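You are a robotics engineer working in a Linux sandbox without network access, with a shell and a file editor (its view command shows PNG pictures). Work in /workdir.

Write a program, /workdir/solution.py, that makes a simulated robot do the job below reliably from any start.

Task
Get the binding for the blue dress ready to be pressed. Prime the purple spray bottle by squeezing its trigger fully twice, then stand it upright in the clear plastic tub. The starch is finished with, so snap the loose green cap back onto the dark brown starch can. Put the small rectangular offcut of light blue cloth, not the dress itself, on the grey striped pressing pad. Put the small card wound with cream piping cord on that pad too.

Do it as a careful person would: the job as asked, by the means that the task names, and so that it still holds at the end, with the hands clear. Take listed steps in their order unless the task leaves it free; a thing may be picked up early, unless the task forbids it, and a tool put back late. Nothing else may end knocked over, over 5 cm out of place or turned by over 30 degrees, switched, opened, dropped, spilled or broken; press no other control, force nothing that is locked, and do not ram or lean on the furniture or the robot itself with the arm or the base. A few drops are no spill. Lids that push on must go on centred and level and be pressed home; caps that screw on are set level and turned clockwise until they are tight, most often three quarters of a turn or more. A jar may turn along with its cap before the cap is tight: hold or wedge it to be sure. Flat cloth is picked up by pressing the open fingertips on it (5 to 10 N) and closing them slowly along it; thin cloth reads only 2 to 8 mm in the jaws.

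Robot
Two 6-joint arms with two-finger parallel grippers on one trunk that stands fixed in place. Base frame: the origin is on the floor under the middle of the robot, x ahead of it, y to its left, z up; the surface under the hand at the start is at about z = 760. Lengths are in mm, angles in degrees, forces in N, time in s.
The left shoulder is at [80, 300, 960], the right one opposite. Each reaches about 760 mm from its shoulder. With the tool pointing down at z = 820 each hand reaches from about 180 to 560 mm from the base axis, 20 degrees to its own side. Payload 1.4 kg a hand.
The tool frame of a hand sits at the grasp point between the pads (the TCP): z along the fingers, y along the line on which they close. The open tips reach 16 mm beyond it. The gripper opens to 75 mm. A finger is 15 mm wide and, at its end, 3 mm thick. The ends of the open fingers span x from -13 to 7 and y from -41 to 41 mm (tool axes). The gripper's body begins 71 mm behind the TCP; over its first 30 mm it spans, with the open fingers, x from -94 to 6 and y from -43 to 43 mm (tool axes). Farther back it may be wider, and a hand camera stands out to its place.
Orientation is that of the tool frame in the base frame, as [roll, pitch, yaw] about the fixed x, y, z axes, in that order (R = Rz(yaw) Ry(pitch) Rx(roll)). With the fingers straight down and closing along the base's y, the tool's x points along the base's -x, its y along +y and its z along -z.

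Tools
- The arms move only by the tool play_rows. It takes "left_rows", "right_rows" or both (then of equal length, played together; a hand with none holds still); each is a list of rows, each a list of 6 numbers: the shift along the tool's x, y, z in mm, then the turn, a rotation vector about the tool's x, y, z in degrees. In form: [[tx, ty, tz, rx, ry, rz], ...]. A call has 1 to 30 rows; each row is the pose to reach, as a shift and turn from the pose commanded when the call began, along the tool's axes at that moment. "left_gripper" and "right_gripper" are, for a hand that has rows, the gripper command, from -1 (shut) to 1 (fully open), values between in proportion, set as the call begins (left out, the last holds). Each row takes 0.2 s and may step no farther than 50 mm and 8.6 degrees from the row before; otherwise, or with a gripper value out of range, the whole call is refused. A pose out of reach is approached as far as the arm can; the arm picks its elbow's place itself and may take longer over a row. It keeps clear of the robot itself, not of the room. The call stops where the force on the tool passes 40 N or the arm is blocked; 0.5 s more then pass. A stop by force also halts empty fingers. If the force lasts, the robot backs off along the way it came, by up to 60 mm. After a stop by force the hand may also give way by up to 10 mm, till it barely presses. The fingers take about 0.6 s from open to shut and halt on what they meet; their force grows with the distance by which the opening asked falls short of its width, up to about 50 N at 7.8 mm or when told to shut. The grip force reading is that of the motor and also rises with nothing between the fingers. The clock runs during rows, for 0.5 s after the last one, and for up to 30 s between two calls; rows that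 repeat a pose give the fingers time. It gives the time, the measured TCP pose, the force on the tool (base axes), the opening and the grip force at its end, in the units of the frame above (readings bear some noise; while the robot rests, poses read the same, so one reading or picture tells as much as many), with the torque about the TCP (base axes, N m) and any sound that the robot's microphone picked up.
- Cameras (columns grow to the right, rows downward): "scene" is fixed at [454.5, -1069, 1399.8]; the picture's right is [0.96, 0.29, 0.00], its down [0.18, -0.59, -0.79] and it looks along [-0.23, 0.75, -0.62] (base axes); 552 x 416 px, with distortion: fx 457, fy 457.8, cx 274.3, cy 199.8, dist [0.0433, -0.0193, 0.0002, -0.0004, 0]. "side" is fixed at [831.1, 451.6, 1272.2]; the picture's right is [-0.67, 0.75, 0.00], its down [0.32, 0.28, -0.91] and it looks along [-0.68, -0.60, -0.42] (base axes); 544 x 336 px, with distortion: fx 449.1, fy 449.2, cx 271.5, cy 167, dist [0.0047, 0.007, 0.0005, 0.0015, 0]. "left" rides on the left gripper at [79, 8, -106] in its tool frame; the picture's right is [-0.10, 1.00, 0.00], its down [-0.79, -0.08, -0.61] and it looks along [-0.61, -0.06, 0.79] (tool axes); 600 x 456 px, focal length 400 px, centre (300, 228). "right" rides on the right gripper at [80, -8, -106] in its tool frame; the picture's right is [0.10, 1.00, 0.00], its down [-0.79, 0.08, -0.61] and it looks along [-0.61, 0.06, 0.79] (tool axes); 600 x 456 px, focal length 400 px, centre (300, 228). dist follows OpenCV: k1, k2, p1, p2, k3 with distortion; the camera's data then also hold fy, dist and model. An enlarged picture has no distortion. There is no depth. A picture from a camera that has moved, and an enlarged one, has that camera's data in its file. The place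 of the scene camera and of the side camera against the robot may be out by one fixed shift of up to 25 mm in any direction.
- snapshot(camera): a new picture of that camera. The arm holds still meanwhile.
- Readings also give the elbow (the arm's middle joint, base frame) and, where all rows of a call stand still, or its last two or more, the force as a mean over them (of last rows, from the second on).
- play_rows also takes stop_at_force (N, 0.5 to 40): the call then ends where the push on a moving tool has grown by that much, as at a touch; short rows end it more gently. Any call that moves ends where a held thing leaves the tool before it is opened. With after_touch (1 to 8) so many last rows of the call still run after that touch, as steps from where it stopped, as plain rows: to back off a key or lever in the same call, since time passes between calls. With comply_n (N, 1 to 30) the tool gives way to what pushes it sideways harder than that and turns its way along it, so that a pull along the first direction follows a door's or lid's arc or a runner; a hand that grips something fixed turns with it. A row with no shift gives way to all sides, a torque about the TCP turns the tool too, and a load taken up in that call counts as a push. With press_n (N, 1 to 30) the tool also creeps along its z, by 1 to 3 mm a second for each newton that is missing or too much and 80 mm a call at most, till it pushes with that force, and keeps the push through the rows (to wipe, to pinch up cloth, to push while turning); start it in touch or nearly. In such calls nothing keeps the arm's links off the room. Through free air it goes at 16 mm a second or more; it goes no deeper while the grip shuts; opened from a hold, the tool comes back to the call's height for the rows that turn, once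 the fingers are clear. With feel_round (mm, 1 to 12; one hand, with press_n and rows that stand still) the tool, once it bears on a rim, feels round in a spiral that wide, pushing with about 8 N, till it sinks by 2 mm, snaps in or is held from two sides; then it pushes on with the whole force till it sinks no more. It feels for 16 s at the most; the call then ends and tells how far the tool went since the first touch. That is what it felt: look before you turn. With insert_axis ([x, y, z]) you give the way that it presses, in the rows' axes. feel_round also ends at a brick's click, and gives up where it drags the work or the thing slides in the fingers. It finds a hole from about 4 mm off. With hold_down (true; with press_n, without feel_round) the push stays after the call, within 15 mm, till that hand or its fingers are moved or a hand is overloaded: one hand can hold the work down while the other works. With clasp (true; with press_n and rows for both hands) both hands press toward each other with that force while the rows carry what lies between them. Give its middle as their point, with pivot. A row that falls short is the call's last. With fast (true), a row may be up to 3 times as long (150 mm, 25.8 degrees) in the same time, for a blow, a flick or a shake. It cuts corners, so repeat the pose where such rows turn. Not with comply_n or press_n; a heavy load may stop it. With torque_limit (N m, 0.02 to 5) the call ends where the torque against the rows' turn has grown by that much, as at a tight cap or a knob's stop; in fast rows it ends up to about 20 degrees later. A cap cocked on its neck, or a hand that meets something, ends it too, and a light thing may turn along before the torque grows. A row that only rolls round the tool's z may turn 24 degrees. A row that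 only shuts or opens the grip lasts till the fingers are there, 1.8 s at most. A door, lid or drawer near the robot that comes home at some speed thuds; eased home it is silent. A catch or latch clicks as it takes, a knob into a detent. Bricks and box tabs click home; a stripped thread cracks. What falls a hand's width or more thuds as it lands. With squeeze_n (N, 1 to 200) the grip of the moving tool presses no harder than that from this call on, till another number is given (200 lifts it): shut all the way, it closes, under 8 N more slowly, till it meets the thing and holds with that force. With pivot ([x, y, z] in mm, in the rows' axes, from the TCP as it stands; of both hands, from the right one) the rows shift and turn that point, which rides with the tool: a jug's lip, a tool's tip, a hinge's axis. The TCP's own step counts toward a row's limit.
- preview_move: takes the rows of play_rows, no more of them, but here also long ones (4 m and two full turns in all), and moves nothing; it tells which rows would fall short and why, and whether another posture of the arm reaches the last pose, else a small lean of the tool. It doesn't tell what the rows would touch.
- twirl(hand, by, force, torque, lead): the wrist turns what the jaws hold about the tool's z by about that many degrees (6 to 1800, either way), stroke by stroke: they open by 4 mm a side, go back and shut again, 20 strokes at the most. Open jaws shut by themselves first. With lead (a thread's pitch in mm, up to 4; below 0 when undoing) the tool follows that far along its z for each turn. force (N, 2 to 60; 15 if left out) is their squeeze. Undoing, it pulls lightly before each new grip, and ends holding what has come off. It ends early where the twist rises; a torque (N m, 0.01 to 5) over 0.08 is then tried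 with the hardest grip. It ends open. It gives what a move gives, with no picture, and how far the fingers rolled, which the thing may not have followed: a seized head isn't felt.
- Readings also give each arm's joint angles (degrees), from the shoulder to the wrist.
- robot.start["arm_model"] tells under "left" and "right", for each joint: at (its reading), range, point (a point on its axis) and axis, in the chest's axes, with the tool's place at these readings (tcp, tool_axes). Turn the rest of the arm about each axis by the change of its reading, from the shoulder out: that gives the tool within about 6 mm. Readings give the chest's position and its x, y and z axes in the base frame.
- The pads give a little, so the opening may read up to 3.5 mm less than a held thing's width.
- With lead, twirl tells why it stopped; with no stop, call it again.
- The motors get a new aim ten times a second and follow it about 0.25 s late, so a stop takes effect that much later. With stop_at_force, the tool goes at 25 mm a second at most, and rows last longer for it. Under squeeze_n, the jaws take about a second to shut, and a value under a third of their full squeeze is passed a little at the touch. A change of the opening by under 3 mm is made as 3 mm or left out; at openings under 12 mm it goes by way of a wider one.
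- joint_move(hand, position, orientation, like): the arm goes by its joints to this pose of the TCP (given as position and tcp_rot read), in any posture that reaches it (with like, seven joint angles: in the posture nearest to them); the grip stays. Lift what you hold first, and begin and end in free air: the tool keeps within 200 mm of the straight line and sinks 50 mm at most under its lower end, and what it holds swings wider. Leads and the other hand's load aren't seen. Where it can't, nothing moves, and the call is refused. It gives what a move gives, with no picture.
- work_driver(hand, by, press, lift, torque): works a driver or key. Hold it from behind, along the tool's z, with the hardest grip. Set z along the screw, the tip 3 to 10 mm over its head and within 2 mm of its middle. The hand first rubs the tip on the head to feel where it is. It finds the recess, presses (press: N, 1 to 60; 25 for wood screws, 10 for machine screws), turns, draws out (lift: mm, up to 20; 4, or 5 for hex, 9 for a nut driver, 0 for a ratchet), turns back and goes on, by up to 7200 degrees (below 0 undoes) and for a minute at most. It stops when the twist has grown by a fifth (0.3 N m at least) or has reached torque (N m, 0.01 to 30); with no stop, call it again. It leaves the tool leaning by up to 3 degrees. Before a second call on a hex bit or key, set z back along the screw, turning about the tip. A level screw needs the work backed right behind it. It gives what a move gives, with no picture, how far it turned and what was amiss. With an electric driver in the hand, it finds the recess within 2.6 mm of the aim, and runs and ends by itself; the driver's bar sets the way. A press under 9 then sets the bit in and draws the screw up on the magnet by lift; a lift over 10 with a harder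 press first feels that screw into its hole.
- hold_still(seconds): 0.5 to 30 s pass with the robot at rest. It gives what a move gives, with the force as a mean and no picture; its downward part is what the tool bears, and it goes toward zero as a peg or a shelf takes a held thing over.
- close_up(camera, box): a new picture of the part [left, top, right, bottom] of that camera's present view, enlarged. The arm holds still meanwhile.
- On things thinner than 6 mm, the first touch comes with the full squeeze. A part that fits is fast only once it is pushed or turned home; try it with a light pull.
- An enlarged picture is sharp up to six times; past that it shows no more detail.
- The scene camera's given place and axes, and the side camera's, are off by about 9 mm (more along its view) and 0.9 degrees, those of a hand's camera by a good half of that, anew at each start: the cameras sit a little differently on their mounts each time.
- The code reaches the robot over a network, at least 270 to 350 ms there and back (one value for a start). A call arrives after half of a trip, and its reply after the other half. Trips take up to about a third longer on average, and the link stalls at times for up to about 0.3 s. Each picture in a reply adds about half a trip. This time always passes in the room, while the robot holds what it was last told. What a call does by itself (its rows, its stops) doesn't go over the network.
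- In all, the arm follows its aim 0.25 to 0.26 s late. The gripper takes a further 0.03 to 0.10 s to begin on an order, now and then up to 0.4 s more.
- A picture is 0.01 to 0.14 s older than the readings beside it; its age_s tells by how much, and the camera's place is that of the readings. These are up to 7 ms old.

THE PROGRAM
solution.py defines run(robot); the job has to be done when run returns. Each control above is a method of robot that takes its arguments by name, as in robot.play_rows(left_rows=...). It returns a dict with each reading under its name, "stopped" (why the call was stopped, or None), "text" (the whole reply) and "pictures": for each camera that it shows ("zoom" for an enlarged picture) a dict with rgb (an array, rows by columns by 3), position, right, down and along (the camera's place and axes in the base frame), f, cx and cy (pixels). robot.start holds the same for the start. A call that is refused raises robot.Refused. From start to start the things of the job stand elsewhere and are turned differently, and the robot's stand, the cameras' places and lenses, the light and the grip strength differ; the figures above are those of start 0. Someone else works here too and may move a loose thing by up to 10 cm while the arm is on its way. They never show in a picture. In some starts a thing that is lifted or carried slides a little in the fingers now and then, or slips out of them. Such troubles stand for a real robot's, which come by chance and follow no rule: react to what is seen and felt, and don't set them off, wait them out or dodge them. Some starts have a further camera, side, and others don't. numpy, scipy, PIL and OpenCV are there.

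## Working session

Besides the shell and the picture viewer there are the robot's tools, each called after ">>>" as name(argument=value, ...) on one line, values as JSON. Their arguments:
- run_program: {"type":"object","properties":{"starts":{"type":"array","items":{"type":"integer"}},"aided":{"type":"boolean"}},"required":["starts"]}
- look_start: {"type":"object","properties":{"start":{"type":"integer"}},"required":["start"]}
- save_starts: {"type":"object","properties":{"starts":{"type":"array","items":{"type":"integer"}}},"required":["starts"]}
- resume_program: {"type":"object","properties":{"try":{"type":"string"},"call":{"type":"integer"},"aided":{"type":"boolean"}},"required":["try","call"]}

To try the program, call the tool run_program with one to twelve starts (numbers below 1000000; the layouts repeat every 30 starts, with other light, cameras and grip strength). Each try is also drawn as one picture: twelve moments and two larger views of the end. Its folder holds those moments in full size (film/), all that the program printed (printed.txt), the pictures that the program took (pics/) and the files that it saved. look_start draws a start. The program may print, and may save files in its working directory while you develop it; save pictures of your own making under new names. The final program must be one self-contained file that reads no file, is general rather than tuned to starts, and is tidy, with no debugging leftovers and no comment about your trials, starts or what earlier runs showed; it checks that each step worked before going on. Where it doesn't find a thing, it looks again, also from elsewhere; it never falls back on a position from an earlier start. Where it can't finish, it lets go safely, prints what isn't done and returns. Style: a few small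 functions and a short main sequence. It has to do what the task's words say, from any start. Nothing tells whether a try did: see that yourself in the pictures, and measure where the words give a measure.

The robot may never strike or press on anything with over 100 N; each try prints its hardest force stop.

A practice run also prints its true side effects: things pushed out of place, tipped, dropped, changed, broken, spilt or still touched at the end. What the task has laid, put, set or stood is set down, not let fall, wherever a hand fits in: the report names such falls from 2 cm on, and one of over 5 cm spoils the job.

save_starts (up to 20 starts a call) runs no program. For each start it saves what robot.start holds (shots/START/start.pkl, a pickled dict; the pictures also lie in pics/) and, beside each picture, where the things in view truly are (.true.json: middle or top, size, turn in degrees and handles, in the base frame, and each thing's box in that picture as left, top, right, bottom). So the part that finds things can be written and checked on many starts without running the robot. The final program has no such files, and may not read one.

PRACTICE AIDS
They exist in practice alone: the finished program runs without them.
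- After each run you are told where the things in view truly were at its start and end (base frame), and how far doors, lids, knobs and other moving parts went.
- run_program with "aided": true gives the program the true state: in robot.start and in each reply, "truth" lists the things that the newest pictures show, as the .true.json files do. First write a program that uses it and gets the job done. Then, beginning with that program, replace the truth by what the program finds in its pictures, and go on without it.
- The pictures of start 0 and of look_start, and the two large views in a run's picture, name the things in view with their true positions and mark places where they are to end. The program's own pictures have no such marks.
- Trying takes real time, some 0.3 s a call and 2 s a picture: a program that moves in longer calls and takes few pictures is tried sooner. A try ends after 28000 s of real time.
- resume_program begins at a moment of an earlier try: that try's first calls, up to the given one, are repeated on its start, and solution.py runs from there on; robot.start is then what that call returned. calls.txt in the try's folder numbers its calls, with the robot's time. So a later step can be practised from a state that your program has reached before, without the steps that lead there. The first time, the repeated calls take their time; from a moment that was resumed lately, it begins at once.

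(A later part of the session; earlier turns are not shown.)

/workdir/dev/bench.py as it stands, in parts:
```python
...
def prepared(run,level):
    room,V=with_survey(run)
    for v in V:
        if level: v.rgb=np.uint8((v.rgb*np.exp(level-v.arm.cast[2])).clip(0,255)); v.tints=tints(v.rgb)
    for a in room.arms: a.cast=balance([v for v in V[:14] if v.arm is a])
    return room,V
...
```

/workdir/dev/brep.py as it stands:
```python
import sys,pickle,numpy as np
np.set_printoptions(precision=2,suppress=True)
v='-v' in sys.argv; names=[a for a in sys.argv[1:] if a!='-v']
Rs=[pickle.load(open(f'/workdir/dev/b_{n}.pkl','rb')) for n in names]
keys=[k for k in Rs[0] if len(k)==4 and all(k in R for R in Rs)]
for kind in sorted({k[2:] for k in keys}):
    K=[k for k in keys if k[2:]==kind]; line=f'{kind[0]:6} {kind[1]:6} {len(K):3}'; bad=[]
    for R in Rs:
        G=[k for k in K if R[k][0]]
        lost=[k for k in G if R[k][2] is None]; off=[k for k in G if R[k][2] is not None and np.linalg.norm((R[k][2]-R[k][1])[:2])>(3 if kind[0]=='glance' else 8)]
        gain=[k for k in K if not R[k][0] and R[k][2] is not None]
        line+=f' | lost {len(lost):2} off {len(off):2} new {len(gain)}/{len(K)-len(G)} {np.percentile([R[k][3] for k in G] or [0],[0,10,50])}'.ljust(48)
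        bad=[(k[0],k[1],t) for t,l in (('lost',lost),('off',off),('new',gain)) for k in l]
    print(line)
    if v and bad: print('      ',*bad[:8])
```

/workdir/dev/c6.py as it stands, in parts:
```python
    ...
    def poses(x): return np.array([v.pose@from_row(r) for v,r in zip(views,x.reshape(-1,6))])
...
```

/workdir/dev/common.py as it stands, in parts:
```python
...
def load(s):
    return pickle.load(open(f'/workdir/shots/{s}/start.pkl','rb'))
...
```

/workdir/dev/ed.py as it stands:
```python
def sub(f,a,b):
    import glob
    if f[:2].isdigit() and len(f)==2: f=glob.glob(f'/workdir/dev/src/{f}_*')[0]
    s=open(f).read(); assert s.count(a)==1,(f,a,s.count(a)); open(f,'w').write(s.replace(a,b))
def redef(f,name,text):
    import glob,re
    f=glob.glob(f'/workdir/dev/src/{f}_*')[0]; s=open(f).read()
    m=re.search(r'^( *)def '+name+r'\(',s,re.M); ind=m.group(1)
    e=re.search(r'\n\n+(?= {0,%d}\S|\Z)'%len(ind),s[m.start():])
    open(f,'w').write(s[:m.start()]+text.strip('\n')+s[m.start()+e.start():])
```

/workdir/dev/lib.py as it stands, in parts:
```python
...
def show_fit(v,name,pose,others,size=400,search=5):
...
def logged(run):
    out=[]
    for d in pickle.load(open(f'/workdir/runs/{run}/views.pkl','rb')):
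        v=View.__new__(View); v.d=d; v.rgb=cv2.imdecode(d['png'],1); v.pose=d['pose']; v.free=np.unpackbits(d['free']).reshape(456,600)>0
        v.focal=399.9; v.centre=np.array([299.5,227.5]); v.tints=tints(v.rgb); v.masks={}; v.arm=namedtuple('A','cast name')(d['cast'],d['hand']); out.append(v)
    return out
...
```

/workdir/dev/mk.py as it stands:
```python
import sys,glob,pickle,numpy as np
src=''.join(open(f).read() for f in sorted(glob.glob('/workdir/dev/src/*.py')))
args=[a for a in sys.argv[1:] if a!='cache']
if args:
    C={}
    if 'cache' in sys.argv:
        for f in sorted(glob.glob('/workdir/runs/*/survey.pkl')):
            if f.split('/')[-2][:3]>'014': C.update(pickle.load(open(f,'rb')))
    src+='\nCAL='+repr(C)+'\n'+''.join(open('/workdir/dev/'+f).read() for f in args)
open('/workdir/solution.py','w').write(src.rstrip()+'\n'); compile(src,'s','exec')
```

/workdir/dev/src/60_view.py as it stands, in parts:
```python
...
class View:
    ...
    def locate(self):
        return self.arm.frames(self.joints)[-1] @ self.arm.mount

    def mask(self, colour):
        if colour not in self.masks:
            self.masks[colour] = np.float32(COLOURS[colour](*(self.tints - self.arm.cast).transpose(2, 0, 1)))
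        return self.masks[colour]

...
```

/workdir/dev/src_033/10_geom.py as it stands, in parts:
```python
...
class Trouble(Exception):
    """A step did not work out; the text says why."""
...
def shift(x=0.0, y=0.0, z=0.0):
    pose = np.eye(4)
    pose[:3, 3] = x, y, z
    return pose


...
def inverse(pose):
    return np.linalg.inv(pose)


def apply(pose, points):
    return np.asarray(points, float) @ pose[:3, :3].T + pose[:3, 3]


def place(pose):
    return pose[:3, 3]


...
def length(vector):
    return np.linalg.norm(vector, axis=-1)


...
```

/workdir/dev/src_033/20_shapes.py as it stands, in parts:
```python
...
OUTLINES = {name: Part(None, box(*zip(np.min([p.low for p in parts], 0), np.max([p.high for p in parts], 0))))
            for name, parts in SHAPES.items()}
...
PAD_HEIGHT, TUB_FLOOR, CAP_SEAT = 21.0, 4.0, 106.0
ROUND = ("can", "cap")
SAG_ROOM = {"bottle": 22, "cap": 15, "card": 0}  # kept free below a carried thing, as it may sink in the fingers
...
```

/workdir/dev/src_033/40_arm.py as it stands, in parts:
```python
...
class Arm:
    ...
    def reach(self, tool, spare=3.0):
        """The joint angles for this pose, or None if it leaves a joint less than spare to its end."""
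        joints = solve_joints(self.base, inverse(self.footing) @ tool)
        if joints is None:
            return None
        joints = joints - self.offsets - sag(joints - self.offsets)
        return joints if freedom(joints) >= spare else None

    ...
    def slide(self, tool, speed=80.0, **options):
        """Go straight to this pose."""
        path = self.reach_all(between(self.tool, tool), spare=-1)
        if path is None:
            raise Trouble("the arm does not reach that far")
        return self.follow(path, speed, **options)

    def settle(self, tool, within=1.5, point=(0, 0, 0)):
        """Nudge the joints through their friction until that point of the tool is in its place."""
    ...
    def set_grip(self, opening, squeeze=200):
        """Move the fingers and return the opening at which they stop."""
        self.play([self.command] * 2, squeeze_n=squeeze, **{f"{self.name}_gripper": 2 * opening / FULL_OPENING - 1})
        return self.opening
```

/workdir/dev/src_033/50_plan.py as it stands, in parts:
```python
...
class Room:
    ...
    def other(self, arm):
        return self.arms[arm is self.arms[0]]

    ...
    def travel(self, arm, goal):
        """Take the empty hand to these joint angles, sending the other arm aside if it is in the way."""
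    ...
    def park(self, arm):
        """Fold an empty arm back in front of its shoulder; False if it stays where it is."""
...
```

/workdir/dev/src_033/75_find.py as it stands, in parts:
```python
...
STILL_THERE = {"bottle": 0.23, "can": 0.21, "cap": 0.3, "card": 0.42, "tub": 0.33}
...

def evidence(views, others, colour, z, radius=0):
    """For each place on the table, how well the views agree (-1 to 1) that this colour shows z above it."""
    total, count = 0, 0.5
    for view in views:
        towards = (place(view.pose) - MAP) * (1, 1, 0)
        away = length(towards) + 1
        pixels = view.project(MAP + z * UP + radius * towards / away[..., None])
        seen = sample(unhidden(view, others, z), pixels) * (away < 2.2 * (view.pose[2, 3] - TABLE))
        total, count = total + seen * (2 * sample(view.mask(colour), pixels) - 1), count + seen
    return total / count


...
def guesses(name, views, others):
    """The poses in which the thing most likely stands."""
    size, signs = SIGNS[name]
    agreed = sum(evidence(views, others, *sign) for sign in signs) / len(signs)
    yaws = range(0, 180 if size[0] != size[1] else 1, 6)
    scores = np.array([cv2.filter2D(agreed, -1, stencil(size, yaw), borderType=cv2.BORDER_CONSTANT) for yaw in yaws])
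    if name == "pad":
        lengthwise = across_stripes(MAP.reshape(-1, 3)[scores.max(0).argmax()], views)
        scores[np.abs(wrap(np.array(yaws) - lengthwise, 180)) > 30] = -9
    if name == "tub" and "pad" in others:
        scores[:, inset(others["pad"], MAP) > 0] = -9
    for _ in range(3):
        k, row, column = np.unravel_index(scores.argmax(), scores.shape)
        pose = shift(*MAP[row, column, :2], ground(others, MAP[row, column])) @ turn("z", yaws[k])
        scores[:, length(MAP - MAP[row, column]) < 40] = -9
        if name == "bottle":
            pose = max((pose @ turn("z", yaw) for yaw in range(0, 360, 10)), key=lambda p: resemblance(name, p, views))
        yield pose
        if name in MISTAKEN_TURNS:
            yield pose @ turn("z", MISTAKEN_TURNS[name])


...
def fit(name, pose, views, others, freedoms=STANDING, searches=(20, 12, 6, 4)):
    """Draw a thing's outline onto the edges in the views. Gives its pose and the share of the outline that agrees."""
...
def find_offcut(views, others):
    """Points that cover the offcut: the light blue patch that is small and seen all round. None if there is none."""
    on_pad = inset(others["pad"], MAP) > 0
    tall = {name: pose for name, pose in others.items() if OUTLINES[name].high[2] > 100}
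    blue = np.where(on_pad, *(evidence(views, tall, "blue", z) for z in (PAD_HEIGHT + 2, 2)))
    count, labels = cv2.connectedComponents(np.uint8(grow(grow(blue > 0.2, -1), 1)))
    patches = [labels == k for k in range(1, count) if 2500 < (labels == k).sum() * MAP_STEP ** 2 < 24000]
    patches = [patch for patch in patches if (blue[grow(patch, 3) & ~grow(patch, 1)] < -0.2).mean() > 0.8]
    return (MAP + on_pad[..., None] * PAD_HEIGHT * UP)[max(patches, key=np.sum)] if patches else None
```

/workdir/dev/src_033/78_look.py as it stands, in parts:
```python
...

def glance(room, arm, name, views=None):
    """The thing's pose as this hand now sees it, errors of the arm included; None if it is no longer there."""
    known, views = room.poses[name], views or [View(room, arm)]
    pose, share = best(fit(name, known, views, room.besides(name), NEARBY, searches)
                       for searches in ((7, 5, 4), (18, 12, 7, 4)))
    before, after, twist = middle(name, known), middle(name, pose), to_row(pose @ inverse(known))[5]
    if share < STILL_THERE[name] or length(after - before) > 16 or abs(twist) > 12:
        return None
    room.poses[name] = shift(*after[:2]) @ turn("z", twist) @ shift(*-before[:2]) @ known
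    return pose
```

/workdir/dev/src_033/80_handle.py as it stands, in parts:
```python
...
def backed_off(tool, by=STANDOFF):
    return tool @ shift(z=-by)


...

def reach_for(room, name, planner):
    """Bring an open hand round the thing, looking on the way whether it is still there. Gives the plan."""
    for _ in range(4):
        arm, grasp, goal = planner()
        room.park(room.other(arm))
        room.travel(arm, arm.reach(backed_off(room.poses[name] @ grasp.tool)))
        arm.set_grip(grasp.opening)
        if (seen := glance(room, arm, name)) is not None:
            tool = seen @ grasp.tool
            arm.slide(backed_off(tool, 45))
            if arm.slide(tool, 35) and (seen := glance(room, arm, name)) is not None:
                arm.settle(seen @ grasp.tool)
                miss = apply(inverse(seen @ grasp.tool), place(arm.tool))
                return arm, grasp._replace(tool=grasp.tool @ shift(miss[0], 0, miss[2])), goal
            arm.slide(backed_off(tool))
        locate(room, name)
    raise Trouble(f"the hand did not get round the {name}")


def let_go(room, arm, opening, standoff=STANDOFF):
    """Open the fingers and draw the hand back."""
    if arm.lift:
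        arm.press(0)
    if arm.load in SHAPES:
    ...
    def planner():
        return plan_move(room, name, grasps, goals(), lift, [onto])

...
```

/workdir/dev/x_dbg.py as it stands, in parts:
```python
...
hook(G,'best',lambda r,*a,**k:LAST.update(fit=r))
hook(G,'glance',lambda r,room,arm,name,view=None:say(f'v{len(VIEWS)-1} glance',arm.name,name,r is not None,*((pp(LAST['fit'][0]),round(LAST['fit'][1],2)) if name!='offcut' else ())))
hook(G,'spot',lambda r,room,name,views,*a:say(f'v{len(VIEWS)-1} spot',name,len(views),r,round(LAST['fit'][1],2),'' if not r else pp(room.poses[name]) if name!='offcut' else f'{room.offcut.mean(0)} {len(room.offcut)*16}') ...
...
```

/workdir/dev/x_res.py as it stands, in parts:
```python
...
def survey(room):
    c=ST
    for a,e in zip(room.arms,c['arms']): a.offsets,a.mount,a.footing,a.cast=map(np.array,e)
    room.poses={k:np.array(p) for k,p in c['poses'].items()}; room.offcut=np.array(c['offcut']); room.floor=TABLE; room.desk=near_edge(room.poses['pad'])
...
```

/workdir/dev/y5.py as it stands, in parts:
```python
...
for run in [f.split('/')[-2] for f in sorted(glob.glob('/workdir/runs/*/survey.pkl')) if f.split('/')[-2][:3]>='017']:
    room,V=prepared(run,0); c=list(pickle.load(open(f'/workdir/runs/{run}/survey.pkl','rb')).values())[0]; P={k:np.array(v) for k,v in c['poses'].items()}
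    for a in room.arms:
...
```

View /workdir/view/s8.png

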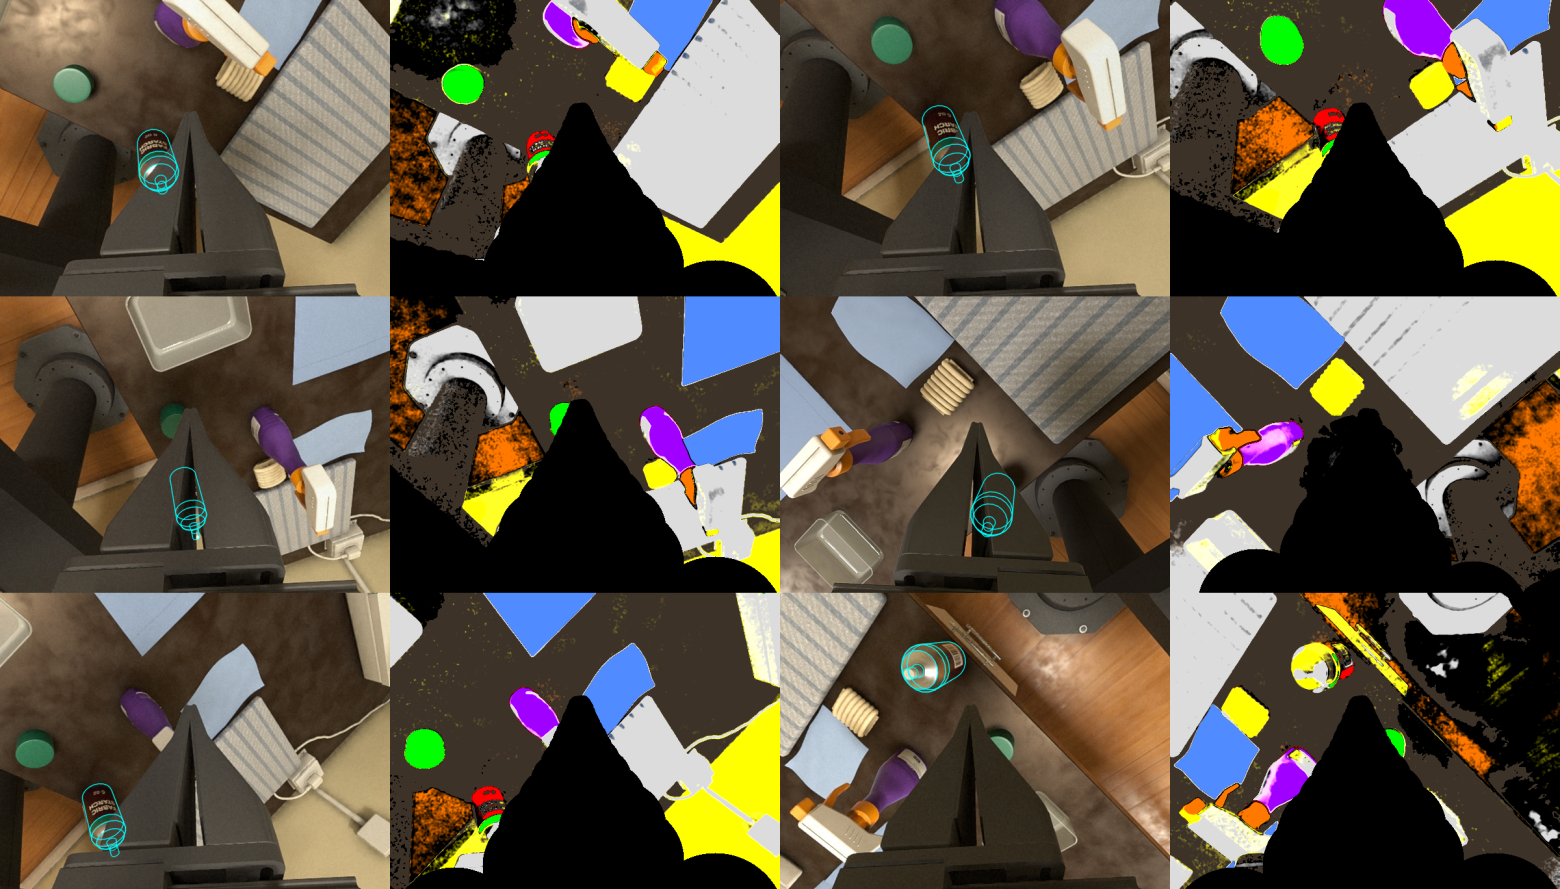

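```bash
cd /workdir/dev; python - <<'E'
from ed import *
sub('75','''def evidence(views, others, colour, z, radius=0):
    """For each place on the table, how well the views agree (-1 to 1) that this colour shows z above it."""
    total, count = 0, 0.5''','''def evidence(views, others, colour, z, radius=0, unseen=0):
    """For each place on the table, how well the views agree (-1 to 1) that this colour shows z above it."""
    total, count = 0.5 * unseen, 0.5''')
sub('75','''    agreed = sum(evidence(views, others, *sign) for sign in signs) / len(signs)''','''    agreed = sum(evidence(views, others, *sign, unseen=-1 if name in TALL else 0) for sign in signs) / len(signs)''')
sub('75','''if OUTLINES[name].high[2] > 100}''','''if name in TALL}''')
sub('20','''ROUND = ("can", "cap")''','''ROUND, TALL = ("can", "cap"), ("bottle", "can")''')
E
cat > y7.py <<'E'
exec(open('/workdir/dev/lib.py').read())
V=logged('034_start221')
casts={v.d['hand']:v.d['cast'] for v in V[14:]}
for v in V[:14]: v.arm=v.arm._replace(cast=casts[v.d['hand']])
others={'bottle':V[-1].d['poses']['bottle']}
for W in (V[:14],V[14:16],V[14:18],V[14:20],V[14:22],V[14:]):
    print(len(W),[(place(g)[:2],round(fit('can',g,W,others).share,2)) for g in guesses('can',W,others)])
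E
python y7.py; cat /workdir/runs/034_start245/log.txt | cut -c1-150 | tail -60
```

```text
14 [(array([360.,  12.]), np.float64(0.15)), (array([ 836., -176.]), np.float64(0.03)), (array([ 836., -136.]), np.float64(0.04))]
2 [(array([-140., -820.]), np.float64(0.0)), (array([ 836., -820.]), np.float64(0.0)), (array([-140.,  556.]), np.float64(0.0))]
4 [(array([400., 148.]), np.float64(0.05)), (array([-140., -820.]), np.float64(0.0)), (array([ 836., -820.]), np.float64(0.0))]
6 [(array([400., 148.]), np.float64(0.05)), (array([-140., -820.]), np.float64(0.0)), (array([ 836., -820.]), np.float64(0.0))]
8 [(array([352.,  -4.]), np.float64(0.42)), (array([-140., -820.]), np.float64(0.0)), (array([ 836., -820.]), np.float64(0.01))]
12 [(array([356.,  -8.]), np.float64(0.44)), (array([-140., -820.]), np.float64(0.0)), (array([ 836., -820.]), np.float64(0.01))]
448 plan card right tilt 40 [ -2.  17.  43. -81. -33. -54.] [ 468.2 -119.4  760. ] y0 l0.0
456 v56 glance right card False [ 425.2 -194.6  760.9] y3 l0.0 0.33
464 v58 spot card 2 True 0.63 [ 420.9 -201.9  760. ] y-0 l0.0
464 plan card right tilt 40 [ -2.  17.  43. -81. -33. -54.] [ 468.4 -119.6  760. ] y-0 l0.0
471 v59 glance right card False [ 425.6 -193.6  761. ] y1 l0.0 0.36
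479 v61 spot card 2 True 0.59 [ 421.3 -201.5  760. ] y-0 l0.0
479 plan card right tilt 40 [ -2.  17.  42. -81. -33. -54.] [ 468.8 -119.3  760. ] y-0 l0.0
488 v62 glance right card False [ 421.3 -199.6  760.2] y-2 l0.0 0.38
495 v64 spot card 2 True 0.62 [ 420.9 -201.7  760. ] y1 l0.0
495 TROUBLE in reach_for the hand did not get round the card
501 v66 spot card 2 True 0.6 [ 421.  -201.6  760. ] y-0 l0.0
501 v66 spot pad 2 True 0.59 [ 482.1 -359.3  760. ] y0 l0.0
501 TROUBLE in plan_move no hand can move the card from where it is
501 plan card right tilt 40 [ -2.  17.  43. -81. -33. -54.] [ 468.5 -119.3  760. ] y-0 l0.0
509 v67 glance right card False [ 422.5 -198.   760.4] y-0 l0.0 0.4
517 v69 spot card 2 True 0.65 [ 421.3 -201.7  760. ] y0 l0.0
517 plan card right tilt 40 [ -2.  17.  42. -81. -33. -54.] [ 468.8 -119.4  760. ] y0 l0.0
525 v70 glance right card False [ 423.  -197.4  760.6] y1 l0.0 0.39
533 v72 spot card 2 True 0.61 [ 420.8 -201.8  760. ] y1 l0.0
533 plan card right tilt 40 [ -2.  17.  43. -81. -33. -54.] [ 468.3 -119.5  760. ] y1 l0.0
541 v73 glance right card False [ 423.1 -198.   760.7] y0 l0.0 0.35
549 v75 spot card 2 True 0.63 [ 421.  -201.5  760. ] y0 l0.0
549 plan card right tilt 40 [ -2.  17.  43. -81. -33. -54.] [ 468.5 -119.3  760. ] y0 l0.0
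557 v76 glance right card False [ 424.6 -195.2  760.9] y1 l0.0 0.3
565 v78 spot card 2 True 0.63 [ 420.8 -201.8  760. ] y1 l0.0
565 TROUBLE in reach_for the hand did not get round the card
570 v80 spot card 2 True 0.66 [ 420.9 -201.4  760. ] y0 l0.0
570 v80 spot pad 2 True 0.66 [ 482.6 -359.1  760. ] y-0 l0.0
570 TROUBLE in plan_move no hand can move the card from where it is
570 plan card right tilt 40 [ -2.  17.  43. -81. -33. -54.] [ 468.4 -119.1  760. ] y0 l0.0
579 v81 glance right card False [ 422.7 -199.4  761. ] y3 l0.0 0.4
587 v83 spot card 2 True 0.63 [ 420.9 -201.6  760. ] y1 l0.0
587 plan card right tilt 40 [ -2.  17.  43. -81. -33. -54.] [ 468.4 -119.3  760. ] y1 l0.0
595 v84 glance right card False [ 423.4 -196.6  760.5] y-1 l0.0 0.35
603 v86 spot card 2 True 0.63 [ 421.  -201.5  760. ] y1 l0.0
603 plan card right tilt 40 [ -2.  17.  43. -81. -33. -54.] [ 468.5 -119.2  760. ] y1 l0.0
611 v87 glance right card False [ 426.5 -195.4  761.9] y3 l0.0 0.41
619 v89 spot card 2 True 0.66 [ 421.  -202.1  760. ] y0 l0.0
619 plan card right tilt 40 [ -2.  17.  42. -81. -33. -54.] [ 468.5 -119.8  760. ] y0 l0.0
627 v90 glance right card False [ 423.7 -196.9  760.6] y1 l0.0 0.38
635 v92 spot card 2 True 0.64 [ 420.9 -201.3  760. ] y0 l0.0
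635 TROUBLE in reach_for the hand did not get round the card
640 v94 spot card 2 True 0.61 [ 419.9 -201.7  760. ] y1 l0.0
640 v94 spot pad 2 True 0.73 [ 482.1 -359.8  760. ] y-0 l0.0
640 TROUBLE in plan_move no hand can move the card from where it is
640 plan card right tilt 40 [ -2.  17.  43. -81. -33. -54.] [ 467.4 -119.5  760. ] y1 l0.0
649 v95 glance right card False [ 425.2 -193.9  760.4] y-1 l0.0 0.4
657 v97 spot card 2 True 0.63 [ 421.1 -201.9  760. ] y0 l0.0
657 plan card right tilt 40 [ -2.  17.  42. -81. -33. -54.] [ 468.6 -119.7  760. ] y0 l0.0
664 v98 glance right card False [ 423.2 -197.6  760.5] y1 l0.0 0.36
672 v100 spot card 2 True 0.63 [ 420.6 -201.9  760. ] y-0 l0.0
672 plan card right tilt 40 [ -2.  17.  43. -81. -33. -54.] [ 468.1 -119.6  760. ] y-0 l0.0
680 v101 glance right card False [ 423.7 -197.7  760.8] y-2 l0.0 0.4
688 v103 spot card 2 True 0.63 [ 421.1 -201.8  760. ] y0 l0.0
688 plan card right tilt 40 [ -2.  17.  42. -81. -33. -54.] [ 468.6 -119.5  760. ] y0 l0.0
695 v104 glance right card False [ 424.8 -195.8  760.6] y-1 l0.0 0.37
703 v106 spot card 2 True 0.62 [ 421.3 -201.3  760. ] y0 l0.0
703 TROUBLE in reach_for the hand did not get round the card
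703 ## lay_card False
709 end; cpu 86
```

View /workdir/runs/034_start245/film.png

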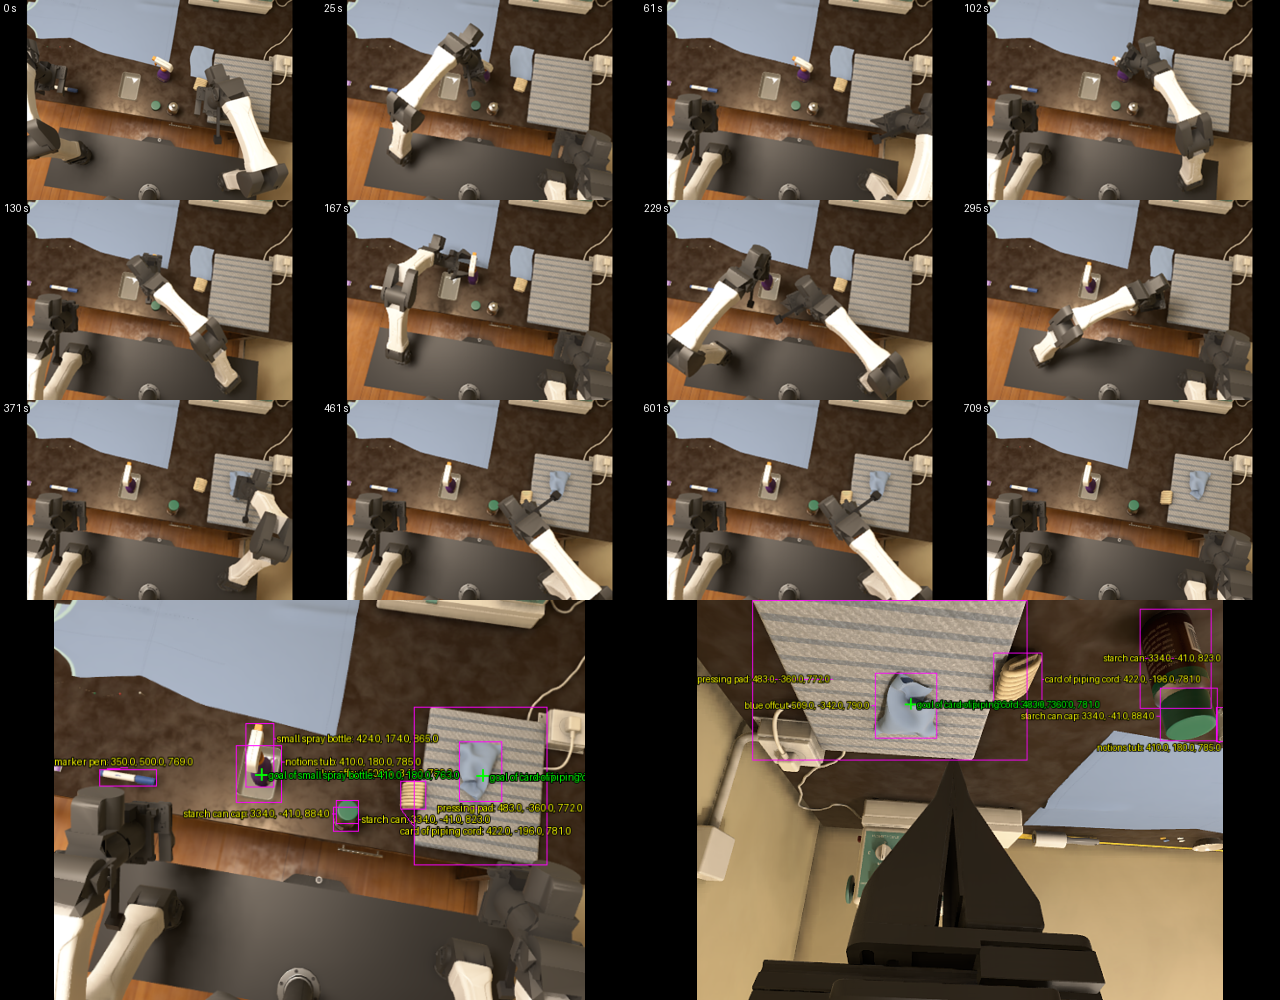

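```bash
cd /workdir/dev; python - <<'E'
from ed import *
sub('75','''    agreed = sum(evidence(views, others, *sign, unseen=-1 if name in TALL else 0) for sign in signs) / len(signs)''','''    unseen = -1 if name in TALL else 0
    agreed = sum(evidence(views, others, *sign, unseen) for sign in signs) / len(signs) - unseen''')
sub('78','''def glance(room, arm, name, views=None):''','''def glance(room, arm, name, views=None, strictness=1.0):''')
sub('78','''    if share < STILL_THERE[name] or''','''    if share < strictness * STILL_THERE[name] or''')
redef('80','reach_for','''
def reach_for(room, name, planner):
    """Bring an open hand round the thing, looking on the way whether it is still there. Gives the plan."""
    strictness = 1.0
    for _ in range(4):
        arm, grasp, goal = planner()
        room.park(room.other(arm))
        room.travel(arm, arm.reach(backed_off(room.poses[name] @ grasp.tool)))
        arm.set_grip(grasp.opening)
        if (seen := glance(room, arm, name, strictness=strictness)) is not None:
            tool = seen @ grasp.tool
            arm.slide(backed_off(tool, 45))
            if arm.slide(tool, 35) and (seen := glance(room, arm, name, strictness=strictness)) is not None:
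                arm.settle(seen @ grasp.tool)
                miss = apply(inverse(seen @ grasp.tool), place(arm.tool))
                return arm, grasp._replace(tool=grasp.tool @ shift(miss[0], 0, miss[2])), goal
            arm.slide(backed_off(tool))
        before = place(room.poses[name])
        locate(room, name)
        # A thing that has not moved after all may lean a little or lie in poor light.
        strictness = 0.7 * strictness if length(place(room.poses[name]) - before) < 10 else 1.0
    raise Trouble(f"the hand did not get round the {name}")
''')
sub('/workdir/dev/x_dbg.py',"lambda r,room,arm,name,view=None:","lambda r,room,arm,name,view=None,**k:")
E
python y7.py; grep -n "slip" -B8 -A12 /workdir/runs/034_start245/log.txt | cut -c1-150 | tail -32; awk '{print $1,$2,$3,$4,$5}' /workdir/runs/034_start245/calls.txt | awk 'NR>225 && NR<265'
```

```text
14 [(array([360.,  12.]), np.float64(0.15)), (array([392., 144.]), np.float64(0.02)), (array([ 520., -156.]), np.float64(0.02))]
2 [(array([364.,   8.]), np.float64(0.37)), (array([404., 148.]), np.float64(0.05)), (array([ 596., -108.]), np.float64(0.07))]
4 [(array([400., 148.]), np.float64(0.05)), (array([372.,   4.]), np.float64(0.42)), (array([ 604., -104.]), np.float64(0.03))]
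6 [(array([400., 148.]), np.float64(0.05)), (array([372.,   4.]), np.float64(0.42)), (array([504., -72.]), np.float64(0.08))]
8 [(array([352.,  -4.]), np.float64(0.42)), (array([400., 148.]), np.float64(0.04)), (array([508., -80.]), np.float64(0.07))]
12 [(array([356.,  -8.]), np.float64(0.44)), (array([400., 148.]), np.float64(0.04)), (array([508., -80.]), np.float64(0.06))]
63-386 v48 spot offcut 2 True 0.67 [ 521.3 -339.7  781. ] 9968
64-386 v48 spot pad 2 True 0.86 [ 481.8 -359.4  760. ] y-0 l0.0
65-386 ## lay_offcut True
66-386 plan card right tilt 10 [ 19.  46.  -5. -50.   7.  30.] [ 371.9 -284.3  781. ] y-10 l0.0
67-395 v49 glance right card True [ 481.7 -160.1  755.6] y-9 l0.1 0.72
68-400 v50 glance right card True [ 484.  -160.4  754.9] y-10 l0.2 0.62
69-407   grip 59.9 8.5
70-412   stop right stopped in row 13 (right hand): the held thing left the tool; the commanded pose is now the measured one
71:412 TROUBLE in check_hold the card slipped out of the fingers
72-428 v52 spot card 2 True 0.54 [ 421.2 -202.   760. ] y2 l0.0
73-428 v52 spot pad 2 True 0.78 [ 481.9 -359.9  760. ] y0 l0.0
74-428 TROUBLE in plan_move no hand can move the card from where it is
75-428 plan card right tilt 40 [ -2.  17.  42. -80. -33. -54.] [ 468.7 -119.8  760. ] y2 l0.0
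76-440 v53 glance right card False [ 423.4 -196.7  760.5] y3 l0.0 0.37
77-448 v55 spot card 2 True 0.63 [ 420.7 -201.6  760. ] y0 l0.0
78-448 plan card right tilt 40 [ -2.  17.  43. -81. -33. -54.] [ 468.2 -119.4  760. ] y0 l0.0
79-456 v56 glance right card False [ 425.2 -194.6  760.9] y3 l0.0 0.33
80-464 v58 spot card 2 True 0.63 [ 420.9 -201.9  760. ] y-0 l0.0
81-464 plan card right tilt 40 [ -2.  17.  43. -81. -33. -54.] [ 468.4 -119.6  760. ] y-0 l0.0
82-471 v59 glance right card False [ 425.6 -193.6  761. ] y1 l0.0 0.36
83-479 v61 spot card 2 True 0.59 [ 421.3 -201.5  760. ] y-0 l0.0
226 514.5 s play_rows 
227 514.9 s snapshot 
228 517.4 s play_rows 
229 517.7 s snapshot 
230 523.6 s play_rows 
231 524.9 s play_rows 
232 525.3 s snapshot 
233 529.9 s play_rows 
234 530.4 s snapshot 
235 532.8 s play_rows 
236 533.2 s snapshot 
237 539.8 s play_rows 
238 541.1 s play_rows 
239 541.7 s snapshot 
240 546.3 s play_rows 
241 546.6 s snapshot 
242 549.1 s play_rows 
243 549.5 s snapshot 
244 555.3 s play_rows 
245 556.6 s play_rows 
246 557.0 s snapshot 
247 561.7 s play_rows 
248 562.2 s snapshot 
249 564.7 s play_rows 
250 565.1 s snapshot 
251 567.2 s play_rows 
252 567.8 s snapshot 
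253 570.2 s play_rows 
254 570.6 s snapshot 
255 577.8 s play_rows 
256 579.1 s play_rows 
257 579.6 s snapshot 
258 584.2 s play_rows 
259 584.6 s snapshot 
260 587.1 s play_rows 
261 587.5 s snapshot 
262 593.7 s play_rows 
263 595.0 s play_rows 
264 595.4 s snapshot 
```

```bash
cd /workdir/dev; cat > mkres.py <<'E'
import sys,pickle,numpy as np
run,k=sys.argv[1],int(sys.argv[2])
c=list(pickle.load(open(f'/workdir/runs/{run}/survey.pkl','rb')).values())[0]
d=pickle.load(open(f'/workdir/runs/{run}/views.pkl','rb'))[k]
c['poses']={n:p.round(6).tolist() for n,p in d['poses'].items()}; c['offcut']=d['offcut'].tolist()
rest=open('x_res.py').read().split('\n',1)[1]
open('x_res.py','w').write('ST='+repr(c)+'\n'+rest)
E
python mkres.py 034_start245 53; awk '$2>405 && $2<441 {print $1,$2,$3,$4,$5}' /workdir/runs/034_start245/calls.txt; python mk.py x_dbg.py x_res.py; sleep 240; python brep.py old0 new0 -v; python brep.py oldB newB -v; pgrep -f bench.py
```

```text
180 407.1 s play_rows 
181 411.6 s play_rows 
182 413.1 s play_rows 
183 415.6 s play_rows 
184 419.1 s play_rows 
185 420.2 s joint_move 
186 424.4 s play_rows 
187 424.8 s snapshot 
188 427.7 s play_rows 
189 428.1 s snapshot 
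190 437.6 s play_rows 
191 438.6 s play_rows 
192 440.0 s play_rows 
193 440.5 s snapshot 
first  bottle  15 | lost  0 off  0 new 0/0 [0.77 0.78 0.79]       | lost  0 off  0 new 0/0 [0.77 0.78 0.79]      
first  can     15 | lost  0 off  0 new 0/0 [0.47 0.49 0.52]       | lost  0 off  0 new 0/0 [0.47 0.49 0.52]      
first  cap     15 | lost  0 off  0 new 0/0 [0.88 0.89 0.92]       | lost  0 off  0 new 0/0 [0.88 0.89 0.92]      
first  card    15 | lost  0 off  0 new 0/0 [0.81 0.84 0.88]       | lost  0 off  0 new 0/0 [0.81 0.85 0.88]      
first  pad     15 | lost  0 off  0 new 0/0 [0.57 0.61 0.71]       | lost  0 off  0 new 0/0 [0.57 0.62 0.71]      
first  tub     15 | lost  0 off  0 new 0/0 [0.77 0.8  0.86]       | lost  0 off  0 new 0/0 [0.77 0.8  0.86]      
glance bottle 122 | lost  0 off  0 new 0/0 [0.34 0.51 0.69]       | lost  0 off  0 new 0/0 [0.34 0.51 0.69]      
glance can     15 | lost  0 off  0 new 0/0 [0.28 0.3  0.34]       | lost  0 off  0 new 0/0 [0.28 0.3  0.34]      
glance cap     32 | lost  0 off  0 new 0/0 [0.55 0.64 0.78]       | lost  0 off  0 new 0/0 [0.55 0.64 0.78]      
glance card    32 | lost  0 off  0 new 0/0 [0.5  0.63 0.72]       | lost  0 off  0 new 0/0 [0.5  0.63 0.72]      
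glance tub     15 | lost  0 off  0 new 0/15 [0. 0. 0.]            | lost  0 off  0 new 0/15 [0. 0. 0.]           
spot   bottle  31 | lost  0 off  0 new 0/0 [0.5  0.58 0.72]       | lost  0 off  0 new 0/0 [0.5  0.55 0.69]      
spot   cap     17 | lost  0 off  0 new 0/1 [0.64 0.66 0.7 ]       | lost  0 off  0 new 0/1 [0.64 0.66 0.7 ]      
spot   card    16 | lost  0 off  0 new 0/0 [0.57 0.63 0.67]       | lost  0 off  0 new 0/0 [0.57 0.63 0.67]      
spot   offcut  31 | lost  0 off  0 new 0/1 [0.48 0.55 0.82]       | lost  0 off  0 new 0/1 [0.48 0.55 0.82]      
spot   pad     30 | lost  0 off  0 new 0/0 [0.62 0.72 0.79]       | lost  0 off  0 new 0/0 [0.62 0.72 0.79]      
spot   tub     47 | lost  0 off  0 new 0/0 [0.68 0.75 0.84]       | lost  0 off  0 new 0/0 [0.68 0.75 0.84]      
first  bottle  13 | lost  0 off  0 new 0/0 [0.69 0.7  0.73]       | lost  0 off  0 new 0/0 [0.66 0.67 0.7 ]      
first  can     13 | lost  0 off  0 new 0/0 [0.48 0.5  0.53]       | lost  0 off  0 new 0/0 [0.47 0.48 0.52]      
first  cap     13 | lost  0 off  0 new 0/0 [0.87 0.87 0.91]       | lost  0 off  0 new 0/0 [0.87 0.87 0.91]      
first  card    13 | lost 10 off  0 new 0/0 [0.16 0.18 0.25]       | lost  0 off  0 new 0/0 [0.49 0.51 0.82]      
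first  pad     13 | lost  0 off  0 new 0/0 [0.55 0.6  0.66]       | lost  0 off  0 new 0/0 [0.57 0.63 0.69]      
first  tub     13 | lost  0 off  0 new 0/0 [0.74 0.77 0.84]       | lost  0 off  0 new 0/0 [0.76 0.77 0.86]      
glance bottle 105 | lost  0 off  2 new 0/0 [0.32 0.51 0.63]       | lost  1 off  1 new 0/0 [0.19 0.47 0.58]      
       ('026_start170', 14, 'lost') ('027_start174', 14, 'off')
glance can     13 | lost  0 off  0 new 0/0 [0.28 0.31 0.34]       | lost  0 off  0 new 0/0 [0.28 0.3  0.34]      
glance cap     28 | lost  0 off  0 new 0/0 [0.55 0.66 0.78]       | lost  0 off  0 new 0/0 [0.55 0.66 0.78]      
glance card    26 | lost  0 off  2 new 0/0 [0.57 0.58 0.66]       | lost  0 off  0 new 0/0 [0.57 0.67 0.72]      
glance tub     13 | lost  0 off  0 new 0/13 [0. 0. 0.]            | lost  0 off  0 new 0/13 [0. 0. 0.]           
spot   bottle  26 | lost  1 off  0 new 0/0 [0.38 0.46 0.54]       | lost  7 off  0 new 0/0 [0.32 0.38 0.48]      
       ('026_start163', 35, 'lost') ('026_start165', 19, 'lost') ('026_start166', 30, 'lost') ('026_start167', 35, 'lost') ('026_start168', 35, 'lost') ('026_start173', 35, 'lost') ('027_start174', 35, 'lost')
spot   cap     14 | lost  0 off  0 new 0/0 [0.46 0.56 0.69]       | lost  0 off  0 new 0/0 [0.55 0.57 0.7 ]      
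spot   card    13 | lost  4 off  1 new 0/0 [0.41 0.43 0.47]       | lost  3 off  0 new 0/0 [0.29 0.43 0.47]      
       ('026_start168', 54, 'lost') ('026_start169', 49, 'lost') ('026_start172', 54, 'lost')
spot   offcut  27 | lost  1 off  0 new 1/1 [0.   0.56 0.83]       | lost  1 off  0 new 0/1 [0.   0.54 0.77]      
       ('026_start173', 13, 'lost')
spot   pad     26 | lost  0 off  0 new 0/0 [0.6  0.66 0.77]       | lost  0 off  0 new 0/0 [0.62 0.7  0.78]      
spot   tub     39 | lost  0 off  0 new 0/0 [0.54 0.73 0.83]       | lost  0 off  0 new 0/0 [0.66 0.73 0.83]      
11961
11963
```

>>> resume_program(try="034_start245", call=187)

```text
start 245: the program ran to its end; ended at 540 s after 54 calls; force stops 0; side effects: none; picture: runs/035_start245/film.png
truly, at the start (base frame, mm): small spray bottle middle [496.0, 36.0, 861.0], turned -109.0 degrees; small spray bottle trigger middle [506.0, 64.0, 918.0], turned to -0.0 degrees (shut 0.0, open 20.0); notions tub top [410.0, 180.0, 764.0], turned -4.0 degrees; starch can middle [333.0, -41.0, 823.0], turned 111.0 degrees; blue offcut middle [605.0, -154.0, 761.0], its own corners [[518.0, -214.0, 761.0], [685.0, -209.0, 767.0], [691.0, -104.0, 760.0], [524.0, -107.0, 760.0]], 100% lying open; pressing pad top [483.0, -360.0, 781.0], turned 0.0 degrees; card of piping cord middle [482.0, -161.0, 775.0], turned -10.0 degrees; spray button middle [333.0, -41.0, 891.0], slid to -0.0 (shut 0.0, open 2.0); marker pen middle [350.0, 500.0, 769.0], turned -90.0 degrees; starch can cap middle [340.0, 40.0, 777.0], turned -90.0 degrees; purple clip jaw middle [350.0, 698.0, 772.0], turned to -0.0 degrees (shut 0.0, open 32.0); fabric clip middle [350.0, 697.0, 764.0], turned -90.0 degrees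; notions tub middle [410.0, 180.0, 785.0], turned 0.0 degrees; pressing pad middle [483.0, -360.0, 772.0], turned 0.0 degrees
truly, at the end (base frame, mm): small spray bottle middle [424.0, 174.0, 865.0], turned 179.0 degrees; small spray bottle trigger middle [453.0, 174.0, 921.0], turned to -0.0 degrees (shut 0.0, open 20.0); notions tub top [410.0, 180.0, 763.0], turned -4.0 degrees; starch can middle [334.0, -41.0, 823.0], turned 111.0 degrees; blue offcut middle [509.0, -342.0, 790.0], its own corners [[459.0, -338.0, 781.0], [582.0, -395.0, 791.0], [564.0, -300.0, 780.0], [460.0, -306.0, 780.0]], 62% lying open; pressing pad top [483.0, -360.0, 781.0], turned 0.0 degrees; card of piping cord middle [372.0, -285.0, 794.0], turned 3.0 degrees; spray button middle [334.0, -41.0, 891.0], slid to -0.0 (shut 0.0, open 2.0); starch can cap middle [334.0, -41.0, 884.0], turned -75.0 degrees; notions tub middle [410.0, 180.0, 785.0], turned 0.0 degrees; marker pen middle [350.0, 500.0, 769.0], turned -90.0 degrees; pressing pad middle [483.0, -360.0, 772.0], turned 0.0 degrees
truly, parts that move: small spray bottle trigger turns from 0 (shut) to 20 (open) degrees: -0 at the start, -0 to 20 on the way, -0 at the end; spray button slides from 0 (shut) to 2 (open) mm: -0 at the start, -0 to -0 on the way, -0 at the end; purple clip jaw turns from 0 (shut) to 32 (open) degrees: -0 at the start, -0 to -0 on the way, -0 at the end; bobbin cover slides from 0 (shut) to 38 (open) mm: 0 at the start, 0 to 0 on the way, 0 at the end; middle desk pedestal drawer slides from 0 (shut) to 455 (open) mm: 0 at the start, 0 to 0 on the way, 0 at the end; stitch length dial turns from 0 (shut) to 180 (open) degrees: 0 at the start, 0 to 0 on the way, 0 at the end
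True
```

```bash
cd /workdir/dev; cat /workdir/runs/035_start245/log.txt | cut -c1-150; cat > y8.py <<'E'
import sys
sys.argv=['','src','0','[:0]','x']
exec(open('/workdir/dev/bench.py').read())
ims=[]
for run,k in (('026_start163',35),('026_start165',19),('026_start170',14),('026_start167',35)):
    room,V=prepared(run,5.55); v=V[k]
    ims+=[np.hstack([v.rgb,np.uint8(np.dstack([v.mask('orange'),v.mask('white'),v.mask('purple')])*255),cv2.resize(show_fit(v,'bottle',V[k+1].d['poses']['bottle'],{})[0],(456,456))])]
cv2.imwrite('/workdir/view/s9.png',cv2.resize(np.vstack(ims),None,fx=.7,fy=.7,interpolation=cv2.INTER_AREA)[...,::-1])
E
python y8.py
```

```text
431 v1 spot card 2 True 0.6 [ 421.6 -201.4  760. ] y4 l0.0
431 TROUBLE in plan_move no hand can move the card from where it is
431 plan card right tilt 40 [ -2.  17.  42. -81. -33. -54.] [ 469.1 -119.2  760. ] y4 l0.0
444 v2 glance right card False [ 426.3 -194.1  761.7] y7 l0.0 0.31
452 v4 spot card 2 True 0.61 [ 420.9 -201.4  760. ] y-0 l0.0
452 plan card right tilt 40 [ -2.  17.  43. -81. -33. -54.] [ 468.4 -119.2  760. ] y-0 l0.0
459 v5 glance right card True [ 425.1 -194.8  761.4] y2 l0.0 0.38
464 v6 glance right card True [ 428.4 -187.4  764.7] y8 l0.0 0.43
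485 v8 spot card 2 True 0.77 [ 434.6 -160.6  760. ] y2 l0.0
485 plan card right tilt 0 [ 19.  48.  -8. -40.   2.  19.] [ 371.6 -285.3  781. ] y2 l0.0
494 v9 glance right card True [ 435.6 -161.1  755.2] y2 l0.1 0.75
499 v10 glance right card True [ 437.  -161.6  755.4] y1 l0.1 0.58
506   grip 59.6 14.0
510 v11 hold card 59.6 [-2.6  0.  20.1] [ 372.6 -284.7  796.4] y2 l0.1 0.58
512 v12 hold card 59.6 [-2.6  0.  20.1] [ 370.8 -285.   795.9] y2 l0.3 0.58
515 v12 hold card 59.6 [-2.6  0.  20.1] [ 372.3 -285.   777.4] y2 l0.2 
534 v14 spot card 2 True 0.71 [ 371.4 -284.   781. ] y2 l0.0
534 v14 spot pad 2 True 0.72 [ 482.8 -359.8  760. ] y-0 l0.0
534 ## lay_card True
540 end; cpu 11
```

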